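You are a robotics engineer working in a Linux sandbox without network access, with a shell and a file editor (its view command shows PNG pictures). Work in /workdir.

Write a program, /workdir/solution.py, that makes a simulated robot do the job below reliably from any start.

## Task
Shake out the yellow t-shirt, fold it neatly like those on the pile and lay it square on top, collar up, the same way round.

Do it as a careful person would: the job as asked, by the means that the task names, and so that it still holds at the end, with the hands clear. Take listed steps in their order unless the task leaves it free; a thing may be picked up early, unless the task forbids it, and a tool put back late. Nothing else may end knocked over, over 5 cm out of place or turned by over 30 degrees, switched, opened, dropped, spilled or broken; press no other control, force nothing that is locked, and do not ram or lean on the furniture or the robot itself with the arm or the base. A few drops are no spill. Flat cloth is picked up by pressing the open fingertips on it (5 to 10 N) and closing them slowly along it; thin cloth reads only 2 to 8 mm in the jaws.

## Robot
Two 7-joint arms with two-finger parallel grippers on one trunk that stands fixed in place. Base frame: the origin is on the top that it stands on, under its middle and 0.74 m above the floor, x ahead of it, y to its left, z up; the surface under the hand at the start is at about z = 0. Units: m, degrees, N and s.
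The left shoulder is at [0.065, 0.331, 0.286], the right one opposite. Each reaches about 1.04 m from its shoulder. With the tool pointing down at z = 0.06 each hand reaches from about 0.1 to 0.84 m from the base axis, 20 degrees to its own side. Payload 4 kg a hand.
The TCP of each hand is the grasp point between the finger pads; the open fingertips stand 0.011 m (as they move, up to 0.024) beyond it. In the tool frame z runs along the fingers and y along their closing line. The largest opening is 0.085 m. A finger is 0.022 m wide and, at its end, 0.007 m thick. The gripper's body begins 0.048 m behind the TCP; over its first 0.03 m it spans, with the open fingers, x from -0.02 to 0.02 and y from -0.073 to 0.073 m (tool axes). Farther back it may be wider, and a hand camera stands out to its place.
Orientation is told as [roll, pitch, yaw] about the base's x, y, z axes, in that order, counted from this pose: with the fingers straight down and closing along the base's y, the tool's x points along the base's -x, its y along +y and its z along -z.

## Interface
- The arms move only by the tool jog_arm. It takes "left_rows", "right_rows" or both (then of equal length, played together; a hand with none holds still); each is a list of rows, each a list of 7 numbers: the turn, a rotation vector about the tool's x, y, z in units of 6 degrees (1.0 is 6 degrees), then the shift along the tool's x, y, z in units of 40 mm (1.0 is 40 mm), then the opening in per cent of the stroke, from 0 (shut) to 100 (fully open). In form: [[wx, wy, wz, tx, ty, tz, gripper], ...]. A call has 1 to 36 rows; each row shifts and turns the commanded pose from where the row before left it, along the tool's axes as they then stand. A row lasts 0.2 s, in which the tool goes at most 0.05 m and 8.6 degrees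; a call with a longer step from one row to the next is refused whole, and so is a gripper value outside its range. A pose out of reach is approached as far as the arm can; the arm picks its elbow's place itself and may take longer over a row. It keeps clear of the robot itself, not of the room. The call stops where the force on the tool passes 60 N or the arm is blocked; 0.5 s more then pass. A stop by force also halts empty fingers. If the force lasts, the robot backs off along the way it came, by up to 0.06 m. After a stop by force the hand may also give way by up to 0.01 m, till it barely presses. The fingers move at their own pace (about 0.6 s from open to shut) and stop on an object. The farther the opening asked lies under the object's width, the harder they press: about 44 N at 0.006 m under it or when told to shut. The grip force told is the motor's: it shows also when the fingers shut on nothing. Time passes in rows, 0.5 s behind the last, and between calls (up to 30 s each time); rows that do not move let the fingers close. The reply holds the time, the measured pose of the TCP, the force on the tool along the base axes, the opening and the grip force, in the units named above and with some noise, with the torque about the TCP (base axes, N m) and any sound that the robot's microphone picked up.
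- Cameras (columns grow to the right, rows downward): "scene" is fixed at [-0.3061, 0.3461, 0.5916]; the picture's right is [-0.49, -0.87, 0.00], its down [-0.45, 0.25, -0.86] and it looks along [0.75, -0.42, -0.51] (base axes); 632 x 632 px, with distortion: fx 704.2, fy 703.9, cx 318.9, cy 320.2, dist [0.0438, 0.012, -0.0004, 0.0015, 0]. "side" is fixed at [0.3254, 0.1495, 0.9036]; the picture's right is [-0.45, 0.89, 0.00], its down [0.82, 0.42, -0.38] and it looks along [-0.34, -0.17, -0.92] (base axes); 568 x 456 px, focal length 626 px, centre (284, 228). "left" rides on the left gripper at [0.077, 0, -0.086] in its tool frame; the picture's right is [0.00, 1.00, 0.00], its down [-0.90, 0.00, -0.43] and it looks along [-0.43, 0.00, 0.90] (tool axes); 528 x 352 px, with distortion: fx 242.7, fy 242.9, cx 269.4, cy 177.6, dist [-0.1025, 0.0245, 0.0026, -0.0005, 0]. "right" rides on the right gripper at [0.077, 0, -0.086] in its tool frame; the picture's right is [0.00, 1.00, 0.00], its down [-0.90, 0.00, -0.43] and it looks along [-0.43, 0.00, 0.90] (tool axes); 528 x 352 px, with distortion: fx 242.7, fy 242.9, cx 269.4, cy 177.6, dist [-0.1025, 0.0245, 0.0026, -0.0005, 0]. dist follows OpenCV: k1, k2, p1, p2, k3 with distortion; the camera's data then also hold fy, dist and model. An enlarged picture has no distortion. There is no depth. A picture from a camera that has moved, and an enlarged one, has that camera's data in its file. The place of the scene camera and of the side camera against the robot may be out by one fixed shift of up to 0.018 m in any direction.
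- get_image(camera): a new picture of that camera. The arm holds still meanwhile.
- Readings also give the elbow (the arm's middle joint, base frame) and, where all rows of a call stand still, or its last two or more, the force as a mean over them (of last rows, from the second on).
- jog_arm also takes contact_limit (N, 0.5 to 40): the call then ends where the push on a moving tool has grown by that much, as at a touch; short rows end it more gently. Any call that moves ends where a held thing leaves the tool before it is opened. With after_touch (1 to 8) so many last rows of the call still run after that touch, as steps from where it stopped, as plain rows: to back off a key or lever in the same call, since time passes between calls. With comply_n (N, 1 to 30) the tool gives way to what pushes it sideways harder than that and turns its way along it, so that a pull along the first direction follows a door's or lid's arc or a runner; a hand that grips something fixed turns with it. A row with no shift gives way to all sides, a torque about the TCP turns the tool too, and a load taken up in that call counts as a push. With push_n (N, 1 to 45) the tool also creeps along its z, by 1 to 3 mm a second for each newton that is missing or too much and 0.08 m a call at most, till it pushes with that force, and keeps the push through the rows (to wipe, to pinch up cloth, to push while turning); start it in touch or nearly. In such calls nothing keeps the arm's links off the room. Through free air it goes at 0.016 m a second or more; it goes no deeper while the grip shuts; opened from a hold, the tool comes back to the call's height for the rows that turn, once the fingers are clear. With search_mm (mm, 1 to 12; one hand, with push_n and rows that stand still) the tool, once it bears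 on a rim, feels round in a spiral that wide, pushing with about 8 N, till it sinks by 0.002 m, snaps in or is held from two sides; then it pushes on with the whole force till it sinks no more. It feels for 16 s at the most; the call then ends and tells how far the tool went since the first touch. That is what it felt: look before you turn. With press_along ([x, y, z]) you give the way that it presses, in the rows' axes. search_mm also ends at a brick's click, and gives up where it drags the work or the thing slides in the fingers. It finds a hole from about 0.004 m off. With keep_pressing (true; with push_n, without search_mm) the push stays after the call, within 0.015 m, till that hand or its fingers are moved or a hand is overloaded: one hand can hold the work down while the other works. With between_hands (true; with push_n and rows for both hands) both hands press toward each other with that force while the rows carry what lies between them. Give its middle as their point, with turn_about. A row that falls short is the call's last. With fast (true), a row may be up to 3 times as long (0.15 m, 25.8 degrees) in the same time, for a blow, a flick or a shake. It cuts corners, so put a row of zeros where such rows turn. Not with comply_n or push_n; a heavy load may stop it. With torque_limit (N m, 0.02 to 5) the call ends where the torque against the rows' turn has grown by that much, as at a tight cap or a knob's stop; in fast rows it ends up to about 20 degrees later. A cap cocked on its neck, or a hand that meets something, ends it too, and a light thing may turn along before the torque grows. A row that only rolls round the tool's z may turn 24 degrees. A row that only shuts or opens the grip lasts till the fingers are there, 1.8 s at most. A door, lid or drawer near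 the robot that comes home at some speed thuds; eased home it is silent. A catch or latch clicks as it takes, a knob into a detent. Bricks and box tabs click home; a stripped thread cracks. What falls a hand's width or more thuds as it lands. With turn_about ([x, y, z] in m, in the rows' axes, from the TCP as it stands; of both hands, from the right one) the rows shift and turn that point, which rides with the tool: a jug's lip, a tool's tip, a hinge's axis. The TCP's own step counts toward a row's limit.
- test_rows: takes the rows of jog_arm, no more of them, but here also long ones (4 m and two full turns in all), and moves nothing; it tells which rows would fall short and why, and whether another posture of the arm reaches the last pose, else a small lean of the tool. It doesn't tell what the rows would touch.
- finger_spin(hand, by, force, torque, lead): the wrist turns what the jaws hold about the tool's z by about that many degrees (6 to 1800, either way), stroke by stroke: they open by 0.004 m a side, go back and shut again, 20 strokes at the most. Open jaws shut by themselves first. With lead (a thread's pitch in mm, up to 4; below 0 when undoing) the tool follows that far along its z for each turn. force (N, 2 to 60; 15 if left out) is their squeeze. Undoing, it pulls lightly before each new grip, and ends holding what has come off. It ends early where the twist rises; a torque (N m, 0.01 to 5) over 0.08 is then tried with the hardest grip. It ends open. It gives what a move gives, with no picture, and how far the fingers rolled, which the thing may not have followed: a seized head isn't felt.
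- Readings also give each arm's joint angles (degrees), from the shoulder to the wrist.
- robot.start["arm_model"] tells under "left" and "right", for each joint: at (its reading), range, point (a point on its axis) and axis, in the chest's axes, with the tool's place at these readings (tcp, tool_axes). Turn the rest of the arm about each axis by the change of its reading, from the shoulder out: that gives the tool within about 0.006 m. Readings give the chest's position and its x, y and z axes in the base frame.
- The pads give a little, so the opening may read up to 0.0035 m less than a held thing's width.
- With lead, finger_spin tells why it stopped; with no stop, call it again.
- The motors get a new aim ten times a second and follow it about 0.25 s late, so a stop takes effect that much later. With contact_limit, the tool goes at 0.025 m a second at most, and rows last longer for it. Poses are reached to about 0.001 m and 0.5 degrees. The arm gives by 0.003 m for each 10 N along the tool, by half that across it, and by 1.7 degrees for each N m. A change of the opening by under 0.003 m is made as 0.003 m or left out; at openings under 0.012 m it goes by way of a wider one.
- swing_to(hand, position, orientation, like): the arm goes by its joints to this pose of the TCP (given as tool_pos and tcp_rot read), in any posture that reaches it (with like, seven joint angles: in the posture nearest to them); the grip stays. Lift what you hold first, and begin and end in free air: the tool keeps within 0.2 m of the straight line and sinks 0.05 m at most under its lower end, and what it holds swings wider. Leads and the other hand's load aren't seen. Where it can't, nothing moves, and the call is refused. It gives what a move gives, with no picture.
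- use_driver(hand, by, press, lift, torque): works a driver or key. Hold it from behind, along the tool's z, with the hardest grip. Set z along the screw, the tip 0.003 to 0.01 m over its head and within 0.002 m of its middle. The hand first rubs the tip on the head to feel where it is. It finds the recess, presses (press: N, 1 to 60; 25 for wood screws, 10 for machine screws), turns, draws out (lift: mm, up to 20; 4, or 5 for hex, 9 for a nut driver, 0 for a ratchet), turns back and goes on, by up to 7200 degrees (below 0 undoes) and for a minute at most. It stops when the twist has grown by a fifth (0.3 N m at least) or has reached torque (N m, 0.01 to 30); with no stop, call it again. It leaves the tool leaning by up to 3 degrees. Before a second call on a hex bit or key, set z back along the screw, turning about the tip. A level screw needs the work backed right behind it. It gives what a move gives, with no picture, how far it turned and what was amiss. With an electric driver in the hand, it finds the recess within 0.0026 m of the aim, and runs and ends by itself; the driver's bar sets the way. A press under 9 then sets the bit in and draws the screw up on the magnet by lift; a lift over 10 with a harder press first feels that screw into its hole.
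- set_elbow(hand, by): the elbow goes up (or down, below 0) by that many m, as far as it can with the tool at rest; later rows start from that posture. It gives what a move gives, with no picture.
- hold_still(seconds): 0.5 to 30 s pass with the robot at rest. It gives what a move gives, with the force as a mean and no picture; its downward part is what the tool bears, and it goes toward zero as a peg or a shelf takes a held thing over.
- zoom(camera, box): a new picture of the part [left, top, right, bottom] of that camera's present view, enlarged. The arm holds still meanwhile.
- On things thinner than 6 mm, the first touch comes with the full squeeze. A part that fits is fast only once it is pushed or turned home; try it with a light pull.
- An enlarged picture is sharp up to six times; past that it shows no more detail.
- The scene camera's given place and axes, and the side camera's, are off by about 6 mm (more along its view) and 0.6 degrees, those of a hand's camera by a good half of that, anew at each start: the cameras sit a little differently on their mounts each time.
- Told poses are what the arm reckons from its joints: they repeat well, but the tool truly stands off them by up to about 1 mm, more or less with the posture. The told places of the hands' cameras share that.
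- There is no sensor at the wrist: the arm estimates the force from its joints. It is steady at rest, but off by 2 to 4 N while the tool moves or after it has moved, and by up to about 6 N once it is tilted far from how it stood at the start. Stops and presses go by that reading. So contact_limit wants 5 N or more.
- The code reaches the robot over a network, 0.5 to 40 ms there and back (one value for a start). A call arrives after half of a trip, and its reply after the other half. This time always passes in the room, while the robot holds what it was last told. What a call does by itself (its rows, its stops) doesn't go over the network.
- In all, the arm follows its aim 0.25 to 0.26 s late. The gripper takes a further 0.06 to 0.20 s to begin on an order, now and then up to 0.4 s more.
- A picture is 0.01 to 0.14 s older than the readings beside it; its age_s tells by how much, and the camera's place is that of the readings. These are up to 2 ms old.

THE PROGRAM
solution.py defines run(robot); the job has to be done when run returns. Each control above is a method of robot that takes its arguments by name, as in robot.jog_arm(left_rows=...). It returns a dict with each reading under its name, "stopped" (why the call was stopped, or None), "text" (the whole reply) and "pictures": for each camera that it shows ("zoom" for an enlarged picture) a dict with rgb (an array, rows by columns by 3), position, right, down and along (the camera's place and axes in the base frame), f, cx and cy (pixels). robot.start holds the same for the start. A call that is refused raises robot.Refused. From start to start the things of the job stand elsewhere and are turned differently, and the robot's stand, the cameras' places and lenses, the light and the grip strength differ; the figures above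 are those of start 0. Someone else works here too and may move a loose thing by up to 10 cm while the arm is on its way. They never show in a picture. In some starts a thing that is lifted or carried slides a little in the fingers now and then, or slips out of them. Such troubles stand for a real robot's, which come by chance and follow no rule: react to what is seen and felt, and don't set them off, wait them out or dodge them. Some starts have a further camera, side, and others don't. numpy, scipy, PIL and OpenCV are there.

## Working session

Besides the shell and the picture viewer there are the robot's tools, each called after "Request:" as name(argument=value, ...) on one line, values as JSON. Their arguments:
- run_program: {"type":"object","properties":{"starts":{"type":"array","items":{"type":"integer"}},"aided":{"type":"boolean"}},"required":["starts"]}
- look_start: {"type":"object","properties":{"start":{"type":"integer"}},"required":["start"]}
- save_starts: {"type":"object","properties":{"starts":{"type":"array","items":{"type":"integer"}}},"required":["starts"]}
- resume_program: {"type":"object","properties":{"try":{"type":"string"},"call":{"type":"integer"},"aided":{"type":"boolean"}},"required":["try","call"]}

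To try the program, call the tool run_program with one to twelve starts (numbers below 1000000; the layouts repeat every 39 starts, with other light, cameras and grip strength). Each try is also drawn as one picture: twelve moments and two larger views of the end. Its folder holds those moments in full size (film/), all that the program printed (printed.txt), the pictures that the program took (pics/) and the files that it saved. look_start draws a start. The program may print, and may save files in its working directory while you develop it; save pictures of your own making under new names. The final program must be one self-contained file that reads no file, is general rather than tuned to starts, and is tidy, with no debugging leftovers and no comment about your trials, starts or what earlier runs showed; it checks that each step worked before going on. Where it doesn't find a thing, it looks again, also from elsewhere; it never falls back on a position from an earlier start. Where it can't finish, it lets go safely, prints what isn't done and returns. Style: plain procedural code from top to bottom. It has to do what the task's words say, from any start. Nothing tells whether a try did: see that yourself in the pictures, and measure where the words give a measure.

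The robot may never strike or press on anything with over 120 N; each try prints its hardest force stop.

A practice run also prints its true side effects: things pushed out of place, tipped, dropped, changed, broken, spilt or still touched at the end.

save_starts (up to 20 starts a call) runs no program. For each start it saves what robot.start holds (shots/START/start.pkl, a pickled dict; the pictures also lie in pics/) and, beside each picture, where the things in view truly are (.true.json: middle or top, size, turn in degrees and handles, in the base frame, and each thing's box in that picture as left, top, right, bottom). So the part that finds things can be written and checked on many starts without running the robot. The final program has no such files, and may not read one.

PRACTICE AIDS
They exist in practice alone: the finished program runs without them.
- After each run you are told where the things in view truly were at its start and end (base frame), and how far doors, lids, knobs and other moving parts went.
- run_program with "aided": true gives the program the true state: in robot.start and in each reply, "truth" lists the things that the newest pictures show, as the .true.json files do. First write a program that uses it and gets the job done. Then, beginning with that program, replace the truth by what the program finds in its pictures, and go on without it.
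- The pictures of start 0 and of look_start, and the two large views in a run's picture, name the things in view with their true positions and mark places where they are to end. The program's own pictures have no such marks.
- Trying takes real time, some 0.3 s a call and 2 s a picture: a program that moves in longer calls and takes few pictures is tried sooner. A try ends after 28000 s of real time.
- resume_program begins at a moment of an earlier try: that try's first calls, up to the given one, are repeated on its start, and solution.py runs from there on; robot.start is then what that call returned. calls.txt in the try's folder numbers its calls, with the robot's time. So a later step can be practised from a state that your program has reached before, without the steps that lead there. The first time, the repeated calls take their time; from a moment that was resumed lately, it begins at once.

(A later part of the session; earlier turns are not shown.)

View /workdir/v/a.png

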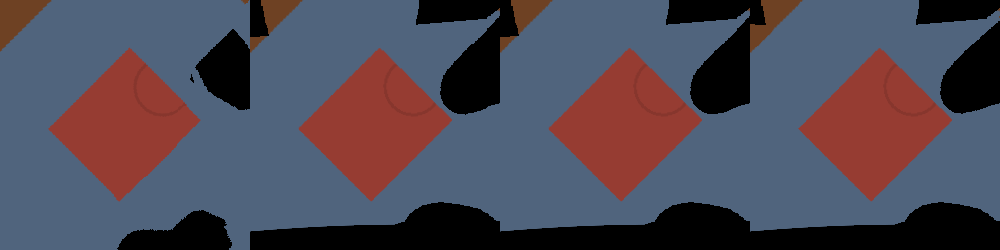

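```bash
cd /workdir; wc -l src/*.py; cat src/10_head.py src/20_arms.py
```

```text
  103 src/10_head.py
  425 src/20_arms.py
  159 src/30_see.py
  191 src/40_room.py
  168 src/50_shirt.py
  287 src/60_handle.py
  262 src/70_fold.py
 1595 total
"""Shake out the yellow t-shirt, fold it like those on the pile and lay it on top.

The shirt is hung up by its far ends and laid down again until its hem shows and its back is up. Held
by the hem it is shaken and laid flat. Then both sides and the lower half are folded onto its back,
and the parcel is turned over as it is carried onto the pile. Every step starts from a new look.

A pose is seven numbers: the place of the fingertips (x, y, z), the tilt wanted toward x and y, the
yaw (degrees) and the opening (per cent). A path is an array of poses. A cost tells how far a pose or
a place falls short of the room that it needs; nothing is begun that costs more than ROOM_LIMIT.
"""
from contextlib import suppress
from itertools import chain, permutations, product

import cv2
import numpy as np
from scipy.ndimage import map_coordinates
from scipy.spatial.transform import Rotation

HANDS = ("left", "right")
SIDE = {"left": 1, "right": -1}
OTHER = {"left": "right", "right": "left"}
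FOOT = {"left": np.array([0.06, 0.33]), "right": np.array([0.06, -0.33])}
SHOULDER_Z, UPPER_ARM, FOREARM, HAND_LENGTH = 0.286, 0.421, 0.314, 0.334
STROKE = 0.085
TIME_LIMIT = 2000  # seconds after which nothing new is begun
ROOM_LIMIT = 0.075
TOOL_DOWN = np.diag([-1.0, 1.0, -1.0])
POST = (([-0.015, 0, 0.0], [-0.015, 0, 0.08], 0.052), ([0.025, 0, 0.1], [-0.11, 0, 0.1], 0.035),  # the trunk's parts: ends and radius
        ([-0.005, 0, 0.1], [-0.128, 0, 0.64], 0.034), ([-0.128, 0, 0.64], [-0.1, 0, 0.85], 0.04))

state = {}  # the robot, its last reply and what is known of the room


class Trouble(Exception):
    """A step did not work as it should."""


class NoRoom(Trouble):
    """A step was not begun, as the arms have no room for it."""


# ---------------------------------------------------------------- geometry

def unit(degrees):
    angle = np.radians(degrees)
    return np.stack([np.cos(angle), np.sin(angle)], -1)


def bearing(vector):
    return np.degrees(np.arctan2(vector[..., 1], vector[..., 0]))


def wrapped(degrees):
    return (degrees + 180) % 360 - 180


def length(vector):
    return np.sqrt(np.einsum("...i,...i", vector, vector))


def direction(vector):
    return vector / np.maximum(length(vector), 1e-9)[..., None]


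def leftward(vector):
    return np.stack([-vector[..., 1], vector[..., 0]], -1)


def over(value):
    return np.maximum(value, 0.0)


def joined(plane, height):
    return np.concatenate([plane, np.broadcast_to(height, plane.shape[:-1])[..., None]], -1)


def gap_to_line(point, start, end):
    """Distance from a point to the stretch between start and end."""
    line = np.subtract(end, start)
    share = np.clip(np.sum((point - start) * line, -1) / np.maximum(np.sum(line * line, -1), 1e-9), 0, 1)
    return length(start + share[..., None] * line - point)


def placed(frame, points):
    """Table places of points given as (ahead, left) in a frame (x, y, bearing), or in many frames."""
    ahead, points = unit(frame[..., 2])[..., None, :], np.asarray(points)
    return frame[..., None, :2] + points[..., :1] * ahead + points[..., 1:] * leftward(ahead)


def local(frame, places):
    ahead = unit(frame[2])
    return (places - frame[:2]) @ np.array([ahead, leftward(ahead)]).T


def lattice(*steps):
    return np.stack(np.meshgrid(*steps, indexing="ij"), -1).reshape(-1, len(steps))


def resampled(path, at):
    """A path's poses at these, also fractional, places in it."""
    return np.stack([np.interp(at, np.arange(len(path)), column) for column in path.T], -1)


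# ---------------------------------------------------------------- what the arms can do

def bends(out, up):
    """Shoulder and elbow angles that put the wrist this far out from the shoulder and above it."""
    span = np.clip(np.hypot(out, up), 0.15, UPPER_ARM + FOREARM - 0.001)
    shoulder = np.arctan2(out, up) - np.arccos((UPPER_ARM ** 2 + span ** 2 - FOREARM ** 2) / (2 * UPPER_ARM * span))
    elbow = np.arccos((span ** 2 - UPPER_ARM ** 2 - FOREARM ** 2) / (2 * UPPER_ARM * FOREARM))
    return np.degrees(shoulder), np.degrees(elbow)


def limits(span, bend):
    """Cost of this span from shoulder to wrist and this bend of the wrist."""
    return over(span - 0.724) + over(0.252 - span) + 0.004 * over(bend - 108)


def posture(reach, height, lean):
    """Shoulder, elbow and wrist angles of an arm in one upright plane, and the cost of its joint limits."""
    out = reach - HAND_LENGTH * np.sin(np.radians(lean))
    up = height + HAND_LENGTH * np.cos(np.radians(lean)) - SHOULDER_Z
    shoulder, elbow = bends(out, up)
    wrist = 180 - lean - shoulder - elbow
    return shoulder, elbow, wrist, limits(np.hypot(out, up), wrist)


def lean_range():
    """The least and the most outward lean of the tool for each centimetre of reach and height."""
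    leans = np.arange(-60.0, 90.0)
    cost = posture(np.arange(130)[:, None, None] / 100, np.arange(90)[:, None] / 100, leans)[3]
    return leans[np.argmin(cost + 1e-7 * leans, -1)], leans[np.argmin(cost - 1e-7 * leans, -1)]


LEAN_RANGE = lean_range()
HAND_BALLS = np.array([[0.25, 0, 0, 0.048], [0.19, 0.05, 0, 0.045], [0.11, 0.06, 0, 0.035], [0.18, 0, 0.02, 0.048],
                       [0.18, 0, -0.02, 0.048], [0.1, 0, 0.03, 0.04], [0.1, 0, -0.03, 0.04],
                       [0.02, 0, 0, 0.025]])  # behind the fingertips, toward the camera, along the jaws; radius
BALL_RADII = np.r_[0.05, 0.05, 0.05, 0.055, 0.045, 0.042, 0.047, HAND_BALLS[:, 3]]
WANDER = np.r_[0.01, 0.015, 0.025, 0.035, 0.027, 0.02, 0.013, np.zeros(8)]  # more room, as the arm picks its elbow's place


def lean_of(hand, path):
    """The tool's lean toward x and y: as near to the tilt wanted as the arm's joints allow."""
    out = path[..., :2] - FOOT[hand]
    cells = np.reshape([length(out), path[..., 2]], (2, -1)) * 100
    least, most = (map_coordinates(table, cells, order=1, mode="nearest").reshape(path.shape[:-1]) for table in LEAN_RANGE)
    wanted = np.sum(path[..., 3:5] * direction(out), -1)
    return path[..., 3:5] + (np.clip(wanted, least, most) - wanted)[..., None] * direction(out)


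def twist_of(hand, path):
    """How far the yaw lies from the middle of the last joint's range."""
    return path[..., 5] - bearing(path[..., :2] - FOOT[hand]) - 180 * SIDE[hand]


def along_jaws(path, lean):
    """The part of a lean that would lift one finger off the table, for the poses that touch it."""
    jaws = unit(path[..., 5] + 90)
    return np.sum(lean * jaws, -1, keepdims=True) * jaws * (path[..., 2:3] < 0.01)


def settled(hand, path):
    """The path with the lean that the arm needs taken into its tilt, as far as that lifts no finger off the table."""
    path = np.array(path)
    for _ in range(4):
        forced = lean_of(hand, path) - path[..., 3:5]
        path[..., 3:5] += forced - along_jaws(path, forced)
    return path


def tool_axes(hand, path):
    tip = Rotation.from_rotvec(joined(-leftward(lean_of(hand, path)), 0.0), degrees=True)
    return (tip * Rotation.from_rotvec(path[:, 5:6] * [0, 0, 1], degrees=True)).as_matrix() @ TOOL_DOWN


def fingertips(opening):
    """How far the fingertips stand beyond the TCP."""
    return np.interp(opening, [0, 20, 40, 60, 80, 100], [0.024, 0.025, 0.024, 0.021, 0.017, 0.011])


def poses(places, height, jaws, opening=0.0, slope=0.0):
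    """Poses over these places with the jaws closing along this bearing and the fingers tilted toward it by slope."""
    tilt = np.asarray(slope)[..., None] * unit(jaws)
    return np.stack(np.broadcast_arrays(places[..., 0], places[..., 1], height, tilt[..., 0], tilt[..., 1], jaws - 90.0, opening), -1)


def polar_poses(hand, azimuth, reach, height, twist, opening=0.0):
    places = FOOT[hand] + np.asarray(reach)[..., None] * unit(azimuth)
    return poses(places, height, azimuth + 180 * SIDE[hand] + twist + 90, opening)


def arm_balls(hand, path):
    """Middles of balls that fill the arm, from the shoulder to the fingertips, cameras included."""
    tip, lean = path[..., :3], np.radians(lean_of(hand, path))
    back = joined(-direction(lean) * np.sin(length(lean))[..., None], np.cos(length(lean)))
    shoulder, wrist = joined(FOOT[hand], SHOULDER_Z), tip + HAND_LENGTH * back
    out = wrist[..., :2] - FOOT[hand]
    angle = np.radians(bends(length(out), wrist[..., 2] - SHOULDER_Z)[0])
    upper = UPPER_ARM * joined(direction(out) * np.sin(angle)[..., None], np.cos(angle))
    fore, halfway = wrist - shoulder - upper, direction(back + [0, 0, 1])
    level = joined(unit(np.stack([path[..., 5] + 180, path[..., 5] + 90])), 0.0)
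    camera, jaws = level - 2 * np.sum(level * halfway, -1, keepdims=True) * halfway
    return np.stack([shoulder + upper * share for share in (0, 0.33, 0.67, 1)]
                    + [wrist - fore * share for share in (0.67, 0.33, 0)]
                    + [tip + back * ball[0] + camera * ball[1] + jaws * ball[2] for ball in HAND_BALLS], -2)


def tight(gap):
    """Cost of passing something with this little room."""
    return 5 * over(0.025 - gap) + 0.1 * over(0.09 - gap)


def wall_gap(balls):
    """How far an arm stays from the walls, and its hand from the table's edges."""
    room = np.concatenate([read_map("wall", balls[..., 2:7, :2]), read_map("edge", balls[..., 7:, :2])], -1)
    return (room - (BALL_RADII + WANDER)[2:]).min(-1)


def strain(hand, path):
    """Cost of each pose of one arm: joint limits, walls, the table and its edges, the pile, the post and the arms' feet."""
    balls, twist = arm_balls(hand, path), np.abs(twist_of(hand, path))
    shoulder, elbow, wrist, tip = (balls[..., n, :] for n in (0, 3, 6, -1))
    bend = np.degrees(np.arccos(np.clip(np.sum(direction(wrist - elbow) * direction(tip - wrist), -1), -1, 1)))
    cost = 8 * limits(length(wrist - shoulder), bend) + 0.004 * over(twist - 150) + 1e-5 * twist
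    least, most = state["azimuths"][hand]
    cost += 0.004 * over(np.abs(bearing(wrist - shoulder) - (most + least) / 2) - (most - least) / 2)
    lean = lean_of(hand, path)
    cost += (0.0005 * length(lean) + 0.03 * over(length(lean) - 33)) * (path[..., 2] < 0.01)
    cost += tight(wall_gap(balls))
    below = balls[..., 9:14, 2]
    if "pile" in state:
        pile = state["pile"]
        spread = np.where(path[..., 2, None, None] < 0.01, 0.043, 0.025) * unit(path[..., 5:6] + [90, -90])
        knuckles = (path[..., :2] - 0.0007 * lean)[..., None, :] + spread
        cost += 5 * over(0.055 - beyond_box(pile["frame"], pile["size"], knuckles).min(-1)) * (path[..., 2] < pile["height"])
        beside = beyond_box(pile["frame"], pile["size"], balls[..., 9:14, :2])
        below = np.minimum(below, np.hypot(over(beside), below - pile["height"]))
    cost += 5 * over(0.008 + BALL_RADII[9:14] - below).max(-1)
    feet = tuple((joined(FOOT[arm], 0.0), joined(FOOT[arm], 0.33), 0.05 if arm == hand else 0.07) for arm in HANDS)
    gaps = [gap_to_line(balls[..., 4:, :], start, end) - radius - BALL_RADII[4:] for start, end, radius in POST + feet]
    return cost + tight(np.min(gaps, (0, -1)))


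def nearness(left, right):
    """Cost of the balls of one arm coming near those of the other."""
    radii = np.float32(BALL_RADII + WANDER)
    gaps = np.sqrt(sum((left[..., None, axis] - right[..., None, :, axis]) ** 2 for axis in range(3)))
    return tight((gaps - (radii[:, None] + radii)).min((-1, -2)))


def clash(left, right):
    return nearness(arm_balls("left", left), arm_balls("right", right))


def crowding(hand, balls):
    """Cost of one arm coming near the other, which waits wherever it is least in the way."""
    return np.min([nearness(balls, waiting) for waiting in state["waiting"][OTHER[hand]]], 0)


def off_tilt(hand, path, first):
    """Cost of leaning off the tilt that was first wanted, above all where that lifts one finger off the table."""
    off = lean_of(hand, path) - first[..., 3:5]
    askew = length(along_jaws(path, off)) / (1 + (np.sum(along_jaws(path, off) * first[..., 3:5], -1) > 0.1))
    return 6e-4 * length(off) + 0.0027 * askew + 0.02 * over(askew - 7)


def nudged(path, nudges):
    """The path tilted by each of the nudges, across and along the jaws."""
    tried = np.array([path] * len(nudges))
    for pose, (across, along) in zip(tried, nudges):
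        pose[..., 3:5] += across * unit(path[..., 5]) + along * unit(path[..., 5] + 90)
    return tried


def turnings(paths):
    """For many paths of one or both hands, each way of turning the jaws, and what its poses cost if well tilted."""
    choices = {hand: [] for hand in paths}
    for (hand, path), more in product(paths.items(), (0, 1)):
        halves = np.floor(twist_of(hand, path).mean(-1) / 180)[:, None, None] + more
        way = settled(hand, path) - halves * [0, 0, 0, 0, 0, 180, 0]
        tried = nudged(way, [(0, 0), (-12, 0), (12, 0), (0, -7), (0, 7)])
        choices[hand].append((way, np.float32(arm_balls(hand, tried)), strain(hand, tried) + off_tilt(hand, tried, way)))
    for choice in product(*choices.values()):
        ways, balls, costs = zip(*choice)
        if len(paths) == 1:
            company = crowding(*paths, balls[0])
        else:
            company = np.min([more + nearness(balls[0], other) for other, more in zip(balls[1], costs[1])], 0)
        yield dict(zip(paths, ways)), (costs[0] + company).min(0)


def pose_costs(paths):
    cost, balls = sum(strain(hand, path) for hand, path in paths.items()), [arm_balls(hand, path) for hand, path in paths.items()]
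    return cost + (crowding(*paths, *balls) if len(paths) == 1 else nearness(*balls))


def eased(paths):
    """The paths with the tools tilted, pose by pose, wherever that gives the arms more room there or halfway to the next."""
    first, paths = paths, dict(paths)
    for step, hand in product((4, 14, 4, 9, 4, 6, 3, 3, 3, 2, 2, 2), paths):
        tried = nudged(paths[hand], step * lattice([0, -1, 1], [0, -1, 1]))
        beside = {arm: np.array([np.vstack([path[:1], path[:-1]]), np.vstack([path[1:], path[-1:]])])[:, None] for arm, path in paths.items()}
        poses_tried = {**paths, hand: tried}
        cost = pose_costs(poses_tried) + off_tilt(hand, tried, first[hand])
        cost += pose_costs({arm: (poses_tried[arm] + beside[arm]) / 2 for arm in paths}).sum(0) / 2
        cost += 1e-5 * np.sum(length(tried[..., 3:5] - beside[hand][..., 3:5]) ** 2, 0)
        paths[hand] = tried[cost.argmin(0), np.arange(tried.shape[1])]
    return paths


def share_out(paths):
    """Ways to give one or two paths to the hands."""
    if len(paths) == 1:
        return [{hand: paths[0]} for hand in HANDS]
    return [dict(zip(HANDS, order)) for order in (paths, paths[::-1])]


def job_cost(paths):
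    """For many pairs of paths, what the hardest pose costs at the least."""
    return np.min([cost.max(-1) for way in share_out(paths) for _, cost in turnings(way)], 0)


def burden(cost):
    """One figure for the costs along the last axis, in which the worst counts most."""
    return cost.sum(-1) + 4 * cost.max(-1) + 20 * over(cost.max(-1) - 0.04)


def easiest(ways, extra=0.0, any_tilt=False):
    """The number and the paths of the best among ways, each of which has many paths for its hands."""
    options = list(chain(*map(turnings, ways)))
    extra = np.broadcast_to(extra, len(options[0][1]))
    for weight in (1, 0.2, 0):  # where the favourites have no room, the extra cost counts for less
        totals, checked = np.array([burden(cost) + weight * extra for _, cost in options]), []
        picks = [(row, number) for row in range(len(options)) for number in totals[row].argsort()[:2]]
        for row, number in sorted(picks, key=totals.__getitem__)[:6]:
            first = {hand: path[number] for hand, path in options[row][0].items()}
            paths = eased(first)
            cost = pose_costs({hand: resampled(path, np.arange(2 * len(path) - 1) / 2) for hand, path in paths.items()})
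            has_room = cost.max() < ROOM_LIMIT
            cost[::2] += np.max([off_tilt(hand, paths[hand], first[hand]) for hand in paths], 0)
            if cost.max() < ROOM_LIMIT or has_room and any_tilt:
                checked.append((extra[number] + burden(cost), number, paths))
        if checked:
            return min(checked, key=lambda plan: plan[0])[1:]
    raise NoRoom("the arms have no room for the next step")


# ---------------------------------------------------------------- moving

def command(name, **arguments):
    """Give the robot an order and keep its reply; only a touch that was asked for may stop it."""
    try:
        state["reply"] = getattr(state["robot"], name)(**arguments)
    except state["robot"].Refused as refusal:
        raise NoRoom(f"the robot refused: {refusal}")
    if state["reply"]["stopped"] and "contact_limit" not in arguments:
        raise Trouble(f"the arm was stopped: {state['reply']['stopped']}")


def tool_now(hand):
    reply = state["reply"]
    axes = Rotation.from_euler("xyz", reply[hand + "_tcp_rot"], degrees=True).as_matrix() @ TOOL_DOWN
    return np.array(reply[hand + "_tool_pos"]), axes


def where(hand):
    """The pose that a hand has now."""
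    place, axes = tool_now(hand)
    pose = np.r_[place + fingertips(state["opening"][hand]) * axes[:, 2], 0, 0, 0, state["opening"][hand]]
    lean = direction(axes[:2, 2]) * np.degrees(np.arccos(np.clip(-axes[2, 2], -1, 1)))
    upright = Rotation.from_rotvec(joined(leftward(lean), 0.0), degrees=True).as_matrix() @ axes
    pose[3:6] = *lean, bearing(-upright[:2, 0])
    pose[5] -= 360 * np.round((twist_of(hand, pose) + SIDE[hand] * state["reply"][hand + "_joint angles"][6]) / 360)
    return pose


def changed(pose, shift=(0.0, 0.0), height=None, opening=None):
    pose = np.array(pose)
    pose[..., :2] += shift
    pose[..., 2] = pose[..., 2] if height is None else height
    pose[..., 6] = pose[..., 6] if opening is None else opening
    return pose


def in_rows(paths, pace, turn):
    """Poses along the hands' paths that lie one row apart."""
    shares, effort = np.linspace(0, 1, 801), 1e-9
    for hand, path in paths.items():
        fine = resampled(path, shares * (len(path) - 1))
        axes = Rotation.from_matrix(tool_axes(hand, fine))
        turned = np.degrees((axes[:-1].inv() * axes[1:]).magnitude())
        effort = np.maximum(effort, np.maximum(length(np.diff(fine[:, :3], axis=0)) / pace, turned / turn))
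    spent = np.r_[0, effort.cumsum()]
    at = np.interp(np.linspace(0, spent[-1], int(np.ceil(spent[-1])) + 1)[1:], spent, shares)
    return {hand: resampled(path, at * (len(path) - 1)) for hand, path in paths.items()}


def move(*steps, pace=0.045, **options):
    """Take the hands through the steps, each of which holds a pose or a path for each moving hand."""
    paths = {hand: where(hand)[None] for hand in steps[0]}
    for step in steps:
        legs = {hand: np.vstack([paths[hand][-1], step[hand]]) for hand in paths}
        for hand, leg in in_rows(legs, pace, 24 if options.get("fast") else 8).items():
            paths[hand] = np.vstack([paths[hand], leg])
    rows = {}
    for hand, path in paths.items():
        axes = tool_axes(hand, path)
        places = path[:, :3] - fingertips(path[:, 6:]) * axes[:, :, 2]
        before = Rotation.from_matrix(axes[:-1]).inv()
        turns = (before * Rotation.from_matrix(axes[1:])).as_rotvec(degrees=True) / 6
        rows[hand] = np.c_[turns, before.apply(np.diff(places, axis=0)) / 0.04, np.clip(path[1:, 6], 0, 100)]
    count = len(path) - 1
    for part in np.array_split(np.arange(count), 1 if options else (count + 17) // 18):
        state["opening"].update({hand: rows[hand][part[-1], 6] for hand in rows})
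        command("jog_arm", **{hand + "_rows": rows[hand][part].tolist() for hand in rows}, **options)
        for hand, path in {} if options else paths.items():
            keep_on_course(hand, path[part[-1] + 1])


def keep_on_course(hand, goal):
    """Check that a hand has got to its goal; in free air, set right an arm that has twisted or fallen short."""
    angles = np.abs(wrapped(np.array(state["reply"][hand + "_joint angles"])))
    if goal[2] > ground(goal[:2]) + 0.09 and (max(angles[2], angles[4] / 3) > 15 or length(where(hand)[:3] - goal[:3]) > 0.01):
        swing(hand, goal)
    if length(where(hand)[:3] - goal[:3]) > 0.03:
        raise Trouble(f"the {hand} hand did not get to its place")


def swing(hand, pose):
    """Go to a pose by the joints, if the robot finds a way, so that the arm ends in its plain, upright posture."""
    axes, out = tool_axes(hand, pose[None])[0], pose[:2] - FOOT[hand]
    shoulder, elbow, wrist, _ = posture(length(out), pose[2], lean_of(hand, pose) @ direction(out))
    angles = [-SIDE[hand] * bearing(out), shoulder, 0, elbow, 0, wrist, -SIDE[hand] * twist_of(hand, pose)]
    with suppress(NoRoom):
        command("swing_to", hand=hand, position=(pose[:3] - fingertips(state["opening"][hand]) * axes[:, 2]).tolist(),
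                orientation=Rotation.from_matrix(axes @ TOOL_DOWN).as_euler("xyz", degrees=True).tolist(),
                like=[float(angle) for angle in angles])


PULLS = np.array([0, 0.08, 0.2, 0.5, 0.55])  # how far an arm may draw in on its way,
TUCKS = ((0.25, 0), (0.24, 0), (0.22, 0), (0.17, 0), (0.16, 0.45))  # down to which reach, and rising to which height


def arcs(hand, start, goal, clear):
    """Ways round the arm's foot from pose to pose, more or less drawn in and above the height clear."""
    ends, share = np.array([start, goal]), np.linspace(0, 1, 21)
    out, middle, ways = ends[:, :2] - FOOT[hand], np.minimum(4 * np.minimum(share, 1 - share), 1), []
    for pull, (least, rise) in zip(PULLS, TUCKS):
        turned = np.clip(2 * share - 0.5, 0, 1) if rise else share
        azimuth, reach, twist = (np.interp(turned, [0, 1], part) for part in (bearing(out), length(out), twist_of(hand, ends)))
        way, drawn = resampled(ends, turned), reach - middle * np.clip(reach - least, 0, pull)
        way[:, [0, 1, 5]] = polar_poses(hand, azimuth, drawn, 0.0, twist)[:, [0, 1, 5]]
        way[:, 2] = np.maximum(way[:, 2] + middle * over(rise - way[:, 2]), clear)
        way[:, 3:5] -= (0 if rise else 200) * over(np.minimum(reach, 0.25) - drawn)[:, None] * unit(azimuth)
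        ways.append(way)
    return ways


def route(starts, goals, clear):
    """The cost and the paths of the best way for both hands, going together or one after the other."""
    steps = np.arange(41)
    timings = ((steps / 2, steps / 2, 0.0), (steps, steps - 20, 0.003), (steps - 20, steps, 0.003))
    lefts, rights, costs = [], [], []
    for (left, left_cost), (right, right_cost), (left_at, right_at, delay) in product(
            *(zip(arcs(hand, starts[hand], goals[hand], clear), 0.02 * PULLS) for hand in HANDS), timings):
        lefts.append(resampled(left, left_at))
        rights.append(resampled(right, right_at))
        costs.append(left_cost + right_cost + delay)
    lefts, rights = np.array(lefts), np.array(rights)
    along = strain("left", lefts) + strain("right", rights) + clash(lefts, rights)
    costs = costs + along.max(-1) - along[:, [0, -1]].max(-1)
    best = costs.argmin()
    return costs[best], {"left": np.vstack([lefts[best], goals["left"]]), "right": np.vstack([rights[best], goals["right"]])}


def rests(hand, twist, opening):
    """Poses all round an arm's foot at which it may wait."""
    azimuth, reach, height = lattice(np.arange(-165, 166, 15), [0.2, 0.3, 0.42], [0.25, 0.33, 0.42]).T
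    return polar_poses(hand, azimuth, reach, height, np.clip(twist, -140, 140), opening)


def drawn_in(hand, pose, clear):
    """A pose near the arm's foot, with the twist and the opening of the one given."""
    waits = rests(hand, twist_of(hand, pose), pose[6])
    return waits[np.argmin(strain(hand, waits) + 0.3 * length(waits[:, :2] - FOOT[hand] - [0.1, 0]) + over(clear - waits[:, 2]))]


def travel(goals, clear):
    """Take both hands to their goals through free air, if need be by way of a place where both are drawn in."""
    starts = {hand: where(hand) for hand in HANDS}
    cost, paths = route(starts, goals, clear)
    plans = [(cost, [paths])]
    for ends in (starts, goals) if cost > 0.04 else ():
        drawn = {hand: drawn_in(hand, changed(ends[hand], opening=goals[hand][6]), clear) for hand in HANDS}
        costs, legs = zip(route(starts, drawn, clear), route(drawn, goals, clear))
        plans.append((sum(costs) + over(pose_costs(drawn) - max(pose_costs(starts), pose_costs(goals))), legs))
    for paths in min(plans, key=lambda plan: plan[0])[1]:
        gaps = [wall_gap(arm_balls(hand, path)) for hand, path in paths.items()]
        if any(gap.min() < min(gap[0], 0) - 0.035 for gap in gaps):
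            raise NoRoom("the way there leads too close to a wall")
        move({hand: path[0] for hand, path in paths.items()}, paths)


def handiest(hand, goals, cost):
    """The cost and the pose of the best of some goals for a hand, with the way there counted in."""
    best = np.argsort(cost)[:40]
    ways = np.array([arcs(hand, where(hand), goal, 0.13) for goal in goals[best]])
    cost = cost[best] + 3 * over(strain(hand, ways).max(-1).min(-1) - 0.03)
    return cost.min(), goals[best[cost.argmin()]]


def out_of_the_way(hand, path):
    """Where a hand best waits while the other one follows a path."""
    now = where(hand)
    waits = np.vstack([rests(hand, twist_of(hand, now), now[6]), changed(now, height=max(now[2], 0.25))])
    pair = {hand: waits[:, None], OTHER[hand]: path[None]}
    near = over(0.3 - length(waits[:, None, :2] - path[:, :2]).min(-1))
    cost = strain(hand, waits) + clash(pair["left"], pair["right"]).max(-1) + 0.2 * near
    return handiest(hand, waits, cost + 0.02 * length(waits[:, :3] - now[:3]))[1]


def go_to(paths, clear=0.13):
    """Take the hands to where their paths begin; a hand without one makes room."""
    firsts = eased({hand: path[:1] for hand, path in paths.items()})
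    travel({hand: firsts[hand][0] if hand in paths else out_of_the_way(hand, paths[OTHER[hand]]) for hand in HANDS}, clear)
```

```bash
cd /workdir; cat src/30_see.py src/40_room.py
```

```text
# ---------------------------------------------------------------- pictures and top views

def project(picture, points):
    """Column, row and depth of base frame points in a picture."""
    offset = points - np.asarray(picture["position"])
    depth = offset @ np.asarray(picture["along"])
    x = offset @ np.asarray(picture["right"]) / np.maximum(depth, 1e-3)
    y = offset @ np.asarray(picture["down"]) / np.maximum(depth, 1e-3)
    k1, k2, p1, p2, k3 = picture.get("dist", np.zeros(5))
    r2 = np.minimum(x * x + y * y, 3.0)
    gain = 1 + r2 * (k1 + r2 * (k2 + r2 * k3))
    column = picture["cx"] + picture["f"] * (x * gain + 2 * p1 * x * y + p2 * (r2 + 2 * x * x))
    row = picture["cy"] + picture.get("fy", picture["f"]) * (y * gain + p1 * (r2 + 2 * y * y) + 2 * p2 * x * y)
    return np.where(depth > 0.02, column, -1e4), np.where(depth > 0.02, row, -1e4), depth


def arm_points(hand):
    """Foot, shoulder, elbow, wrist, flange and TCP of an arm as it stands."""
    model = state["model"][hand]
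    turn, shift, points = np.eye(3), np.array(state["reply"]["chest position"]), []
    for point, axis, at, angle in zip(model["point"], model["axis"], model["at"], state["reply"][hand + "_joint angles"]):
        points.append(turn @ point + shift)
        joint = Rotation.from_rotvec(direction(np.array(axis)) * (angle - at), degrees=True).as_matrix()
        shift, turn = shift + turn @ (point - joint @ point), turn @ joint
    return np.array([points[0] * [1, 1, 0], points[1], points[3], points[5], points[6], turn @ model["tcp"] + shift])


def with_open_view(picture, hand):
    """A hand camera's picture with, for each pixel, how far it lies from what the robot itself hides."""
    clear = np.ones(picture["rgb"].shape[:2], np.uint8)
    fingers = np.array([[2, 2], [2, 0.2], [0.62, 0.2], [0.5, 0.11], [0.27, 0.11], [0.3, 0.52]])
    fingers = np.vstack([fingers, fingers[::-1] * [-1, 1]])
    cv2.fillPoly(clear, [np.int32(fingers * picture["f"] + [picture["cx"], picture["cy"]])], 0)
    links = list(POST)
    for arm in HANDS:
        points = arm_points(arm)
        links += list(zip(points, points[1:], (0.055, 0.06) if arm == hand else (0.055, 0.06, 0.055, 0.085, 0.095)))
    for start, end, radius in links:
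        for column, row, depth in zip(*project(picture, np.linspace(start, end, 24))):
            slant = np.hypot(column - picture["cx"], row - picture["cy"]) / picture["f"]
            if depth > 0.06 and slant < 1.6:
                cv2.circle(clear, (int(column), int(row)), int(picture["f"] * radius / depth * np.hypot(1, slant)), 0, -1)
    return dict(picture, open=cv2.distanceTransform(np.pad(clear, 1), cv2.DIST_L2, 3)[1:-1, 1:-1])


def snap(hand):
    return with_open_view(state["robot"].get_image(camera=hand)["pictures"][hand], hand)


def grid(frame, half, cell):
    """Table places of a square top view whose columns run ahead and whose rows run to the left in a frame."""
    steps = (np.arange(round(2 * half / cell)) + 0.5) * cell - half
    return placed(np.asarray(frame, float), lattice(steps, steps)[:, ::-1]).reshape(len(steps), len(steps), 2)


def sight(picture, places, height):
    """Column and row of the places in a picture, and how well it shows them: 1 from straight above, 0 not at all."""
    points = joined(places, height)
    column, row, _ = (part.astype(np.float32) for part in project(picture, points))
    steep = (picture["position"][2] - height) / length(points - picture["position"])
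    return column, row, np.minimum(cv2.remap(picture["open"], column, row, cv2.INTER_NEAREST) / 8, 1) * steep ** 2


def top_view(pictures, places, height):
    """Colours of the places at this height, each from the picture that shows it best, and how well that is."""
    colours, best = np.zeros(places.shape[:2] + (3,), np.uint8), np.zeros(places.shape[:2])
    for picture in pictures:
        column, row, worth = sight(picture, places, height)
        colours[worth > best] = cv2.remap(picture["rgb"], column, row, cv2.INTER_LINEAR)[worth > best]
        best = np.maximum(best, worth)
    return colours, best


def viewpoint(places, had, height):
    """The hand and the pose that add most to how well the places have been seen."""
    plans = []
    for hand in HANDS:
        views = lattice(np.arange(-165, 166, 7.5), np.arange(0.2, 0.7, 0.06), [height], np.arange(-140, 141, 35))
        views = polar_poses(hand, *views.T, 100.0)
        axes = tool_axes(hand, views)
        rays = joined(places, 0.0) - (views[:, :3] + axes @ [0.077, 0, -0.097])[:, None]
        right, down, along = np.einsum("npi,nij,kj->knp", rays, axes, [[0, 1, 0], [-0.9, 0, -0.43], [-0.43, 0, 0.9]])
        shown = (np.abs(right) < 0.95 * along) & (down > -0.66 * along) & (down < 0.06 * along)
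        gain = over(shown * direction(rays)[..., 2] ** 2 - had).mean(-1)
        away = length(views[:, :3] - where(hand)[:3]) + np.abs(views[:, 5] - where(hand)[5]) / 300
        plans.append((*handiest(hand, views, 5 * pose_costs({hand: views}) - gain * (1 - 0.1 * away)), hand))
    _, view, hand = min(plans, key=lambda plan: plan[0])
    return hand, view


def robot_gap(places):
    """How far places on the table lie from the post and the arms' feet."""
    post = gap_to_line(places, np.array([-0.015, 0.0]), np.array([-0.1, 0.0]))
    return np.min([post] + [length(places - foot) for foot in FOOT.values()], 0) - 0.05


def cover(places, pictures=(), enough=0.6, height=0.46):
    """Add pictures from above until they show these places well, but for those that the robot hides, or no better ones can be had."""
    def shown():
        return np.maximum(top_view(pictures, places[None], 0.0)[1][0], robot_gap(places) < 0.05)

    pictures, places = list(pictures), places[::len(places) // 150 + 1]
    had = shown()
    for _ in range(4):
        missing = np.sum(had < enough)
        if missing <= 0.01 * len(places):
            break
        hand, view = viewpoint(places, np.where(had < enough, had, 0.3 + 0.7 * had), height)
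        go_to({hand: view[None]})
        pictures.append(snap(hand))
        before, had = had, shown()
        if np.sum((had - before)[before < enough]) < 0.03 * missing:
            break
    return pictures


def tints(colours):
    """Shares of red, green and blue in each cell's light."""
    smooth = cv2.GaussianBlur(colours.astype(np.float32), (3, 3), 0) + 1.0
    return np.moveaxis(smooth / smooth.sum(-1, keepdims=True), -1, 0)


def is_yellow(colours, bluest=0.17):
    red, green, blue = tints(colours)
    return (blue < bluest) & (green > 0.55 * red) & (green < 1.15 * red) & (colours.max(-1) > 20)


def is_red(colours):
    red, green, blue = tints(colours)
    return (red > 0.43) & (green < 0.68 * red) & (blue > 0.55 * green) & (colours.max(-1) > 15)


def morph(mask, operation, size):
    return cv2.morphologyEx(mask.astype(np.uint8), operation, cv2.getStructuringElement(cv2.MORPH_ELLIPSE, (size, size))) > 0


def outline_of(mask):
    """Columns and rows round the largest patch of a mask, anticlockwise as seen from above."""
    outlines = cv2.findContours(mask.astype(np.uint8), cv2.RETR_EXTERNAL, cv2.CHAIN_APPROX_NONE)[0]
    return max(outlines, key=cv2.contourArea)[::-1, 0] if outlines else np.zeros((1, 2), np.int32)


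def filled(outline, shape):
    return cv2.fillPoly(np.zeros(shape, np.uint8), [np.int32(outline)], 1) > 0


def depth_inside(mask, cell):
    """Distance to a mask's outline: above zero inside it, below zero outside."""
    mask = mask.astype(np.uint8)
    return (cv2.distanceTransform(mask, cv2.DIST_L2, 5) - cv2.distanceTransform(1 - mask, cv2.DIST_L2, 5)) * cell


def box_round(places, near):
    """Frame and size of the least rectangle round places, with its bearing as near as can be to the one given."""
    turn = near + (cv2.minAreaRect(np.float32(places))[2] - near + 45) % 90 - 45
    inside = local(np.array([0, 0, turn]), places)
    return np.r_[placed(np.array([0, 0, turn]), [(inside.min(0) + inside.max(0)) / 2])[0], turn], np.ptp(inside, axis=0)


# ---------------------------------------------------------------- the table and the pile

ROOM_HALF, ROOM_CELL, CELL = 1.3, 0.01, 0.002
ROOM = grid([0, 0, 0], ROOM_HALF, ROOM_CELL)
RIM = 0.005  # the outline of a folded shirt lies this far under its top


def read_map(name, places):
    cells = (places - ROOM[0, 0]) / ROOM_CELL
    return map_coordinates(state[name], [cells[..., 1], cells[..., 0]], order=1, mode="nearest")


def beyond_box(frame, size, places):
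    """How far places lie outside a rectangle; below zero inside it."""
    return (np.abs(local(frame, places)) - size / 2).max(-1)


def home(hand, twist=0.0):
    return polar_poses(hand, -40 * SIDE[hand], 0.277, 0.43, twist, 100.0)


def survey():
    """Pictures all round, from just ahead of the trunk; the hand that is more in the other's way goes first."""
    pictures = [snap(hand) for hand in HANDS]
    for hand in sorted(HANDS, key=lambda hand: SIDE[hand] * where(hand)[1]):
        way = np.sign(twist_of(hand, where(hand)) + 0.01)
        for twist in (120 * way, 0, -120 * way):
            swing(hand, home(hand, twist))
            pictures.append(snap(hand))
    return pictures


def swing_range(hand):
    """The bearings between which an arm can swing without meeting a wall or the post."""
    azimuths, (reach, twist) = np.arange(-168, 169, 6), lattice([0.25, 0.32], [-90, 0, 90]).T
    goals = polar_poses(hand, azimuths[:, None], reach, 0.33, twist)
    ways = np.array([[arcs(hand, home(hand, twist_of(hand, goal)), goal, 0.13) for goal in row] for row in goals])
    cost = strain(hand, ways).max(-1).min((1, 2))
    free = azimuths[cost < cost.min() + 0.1]
    return free.min() - 6, free.max() + 6


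def waiting_arms(hand):
    """The balls of an arm at the ends of the range in which it can wait, and in between."""
    waits = polar_poses(hand, np.arange(-165, 166, 15), 0.3, 0.33, 0.0)
    cost = strain(hand, waits)
    waits = waits[cost < cost.min() + 0.02]
    return np.float32(arm_balls(hand, waits[np.linspace(0, len(waits) - 1, 4).round().astype(int)]))


def map_table(pictures):
    """Note how far each place lies from the table's edges, and from those of them that may have a wall."""
    blue_votes, pale_votes, looks = np.zeros((3,) + ROOM.shape[:2])
    for picture in pictures:
        colours, worth = top_view([picture], ROOM, 0.0)
        red, green, blue = tints(colours)
        seen = (worth > 0) & (colours.max(-1) > 15)
        blue_votes += seen & (blue > red) & (blue > green - 0.02)
        pale_votes += seen & (red > green) & (green > blue) & (red < 0.44)
        looks += seen
    column, row = outline_of(morph(blue_votes > 0.4 * looks, cv2.MORPH_OPEN, 5)).T
    frame, size = box_round(ROOM[row, column], 0.0)
    if size.prod() < 0.4:
        raise Trouble("the table was not found")
    state["edge"], state["wall"] = -beyond_box(frame, size, ROOM), np.ones(looks.shape)
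    for axis, sign in product((0, 1), (1, -1)):
        beyond = sign * local(frame, ROOM)[..., axis] - size[axis] / 2
        strip = (beyond > 0.05) & (beyond < 0.3) & (np.abs(local(frame, ROOM)[..., 1 - axis]) < size[1 - axis] / 2)
        if looks[strip].sum() < 20 or pale_votes[strip].sum() > 0.35 * looks[strip].sum():
            state["wall"] = np.minimum(state["wall"], -beyond)
    state["azimuths"] = dict.fromkeys(HANDS, (-168, 168))
    state["azimuths"] = {hand: swing_range(hand) for hand in HANDS}
    state["waiting"] = {hand: waiting_arms(hand) for hand in HANDS}
    state["unseen"] = (looks == 0) & (state["edge"] > -0.15)
    state["free"] = np.min([state["edge"], robot_gap(ROOM), 3 * robot_gap(ROOM)], 0)


def pile_top(pictures, places, height):
    colours, worth = top_view(pictures, places, height)
    return is_red(colours) & (worth > 0) & (read_map("edge", places) > 0.02), worth > 0


def spot_pile(pictures):
    """Rough middle of what shows of the pile, or None."""
    top = np.any([pile_top([picture], ROOM, 0.05)[0] for picture in pictures], 0)
    top = filled(outline_of(morph(top, cv2.MORPH_OPEN, 3)), top.shape)
    return ROOM[top].mean(0) if top.sum() * ROOM_CELL ** 2 > 0.002 else None


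def height_from_two(pictures, places, find):
    """The height at which a patch looks most alike in the two pictures that show it from the farthest apart."""
    showing = [picture for picture in pictures if find([picture], places, 0.05)[0].mean() > 0.06]
    pairs = list(product(showing, showing))
    pair = max(pairs, key=lambda two: length(np.subtract(two[0]["position"], two[1]["position"])[:2]), default=None)
    if pair is None or length(np.subtract(pair[0]["position"], pair[1]["position"])[:2]) < 0.1:
        return None
    heights, unlike = np.arange(0.01, 0.2, 0.003), []
    for height in heights:
        (one, one_seen), (two, two_seen) = (find([picture], places, height) for picture in pair)
        both = one_seen & two_seen
        unlike.append(((one ^ two) & both).sum() / (((one | two) & both).sum() + 1))
    return heights[np.argmin(unlike)]


def creases(colours, is_cloth, near, far):
    """How much darker each cell of the cloth, blurred over near cells, is than the cloth over far cells around it."""
    light, cloth = np.log(colours.sum(-1) + 9.0), morph(is_cloth(colours), cv2.MORPH_ERODE, 7) * 1.0
    near, far = (cv2.GaussianBlur(light * cloth, (0, 0), blur) / (cv2.GaussianBlur(cloth, (0, 0), blur) + 1e-6) for blur in (near, far))
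    return (far - near) * cloth


def collar_mark(pictures, frame, reach, height, is_cloth):
    """How dark a neckline runs inside the end of a folded shirt that lies this far ahead in the frame."""
    dark = np.clip(creases(top_view(pictures, grid(frame, 0.16, CELL), height)[0], is_cloth, 1.5, 3), -0.04, 0.04)
    middles = lattice(reach + np.arange(-0.03, 0.012, CELL), np.arange(-0.014, 0.015, CELL))
    necklines = (middles[:, None] - 0.05 * unit(np.linspace(-60, 60, 40)) + 0.16) / CELL
    return map_coordinates(dark, [necklines[..., 1], necklines[..., 0]], order=1).mean(-1).max()


def measure_pile(pictures, middle):
    """Frame (ahead is the collar), size and height of the pile's top, or None if the pictures leave doubt."""
    places = grid([*middle, 0], 0.25, 2 * CELL)
    height = state["pile"]["height"] if "pile" in state else height_from_two(pictures, places, pile_top)
    if height is None:
        return None
    places = grid([*middle, 0], 0.25, CELL)
    top, seen = pile_top(pictures, places, height)
    outline = outline_of(morph(top, cv2.MORPH_OPEN, 7))
    frame, size = box_round(places[outline[:, 1], outline[:, 0]], 0.0)
    rim, side = np.abs(beyond_box(frame, size, places) - 0.006) < 0.004, (bearing(local(frame, places)) + 45) // 90 % 4
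    if size.min() < 0.15 or size.max() > 0.32 or min(seen[rim & (side == n)].mean() for n in range(4)) < 0.5:
        return None
    ends = [np.r_[frame[:2], wrapped(frame[2] + 90 * size.argmax() + turn)] for turn in (0, 180)]
    marks = [collar_mark(pictures, end, size.max() / 2, height, is_red) for end in ends]
    if "pile" in state:
        marks = [unit(end[2]) @ unit(state["pile"]["frame"][2]) for end in ends]
    if np.ptp(size) < 0.008 or max(marks) < 1.3 * min(marks):
        return None
    return {"frame": ends[np.argmax(marks)], "size": np.sort(size)[::-1], "height": height}


def find_pile(earlier):
    """Look at the pile from close by, searching for it as long as it doesn't show."""
    pictures, middle = [], state["pile"]["frame"][:2] if "pile" in state else spot_pile(earlier)
    for attempt in range(5):
        if middle is None:
            pictures = cover(ROOM[state["unseen"] | (state["edge"] > 0) & ("pile" in state)], pictures, 0.2)
        else:
            pictures = cover(ROOM[length(ROOM - middle) < 0.17], [], 0.7, 0.42 - 0.04 * attempt) + pictures[-2:]
        if "pile" not in state:
            earlier = earlier + pictures
            map_table(earlier)
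        middle = spot_pile(pictures)
        pile = None if middle is None else measure_pile(earlier + pictures, middle)
        if pile:
            state["pile"] = pile
            return
    raise Trouble("the pile and its collar were not made out")


def feel_pile():
    """Touch the top of the pile to learn its height."""
    pile = state["pile"]
    above = poses(pile["frame"][:2], pile["height"] + 0.035, np.arange(0.0, 180.0, 15.0)[:, None])
    (hand, (pose,)), = easiest(share_out([above]))[1].items()
    go_to({hand: changed(pose, height=pose[2] + 0.08)[None]})
    move({hand: pose})
    move({hand: changed(pose, height=0.015)}, contact_limit=6)
    if state["reply"]["stopped"]:
        pile["height"] = where(hand)[2] - RIM
    move({hand: changed(pose, height=pose[2] + 0.08)})


def cramped(places):
    """How far these places fall short of the room that cloth needs on the table."""
    pile = state["pile"]
    return over(0.015 - np.minimum(read_map("free", places), beyond_box(pile["frame"], pile["size"] + 0.02, places)))


def clutter(places):
    """Cost of laying cloth on these places, summed over the last axis."""
    short = cramped(places)
    return (short + 5 * over(short - 0.015) + 20 * over(short - 0.03)).sum(-1)


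def ground(place):
    """Height of what cloth lies on at a place."""
    pile = state.get("pile")
    return pile["height"] + RIM + 0.003 if pile and beyond_box(pile["frame"], pile["size"], place) < 0.02 else 0.0
```

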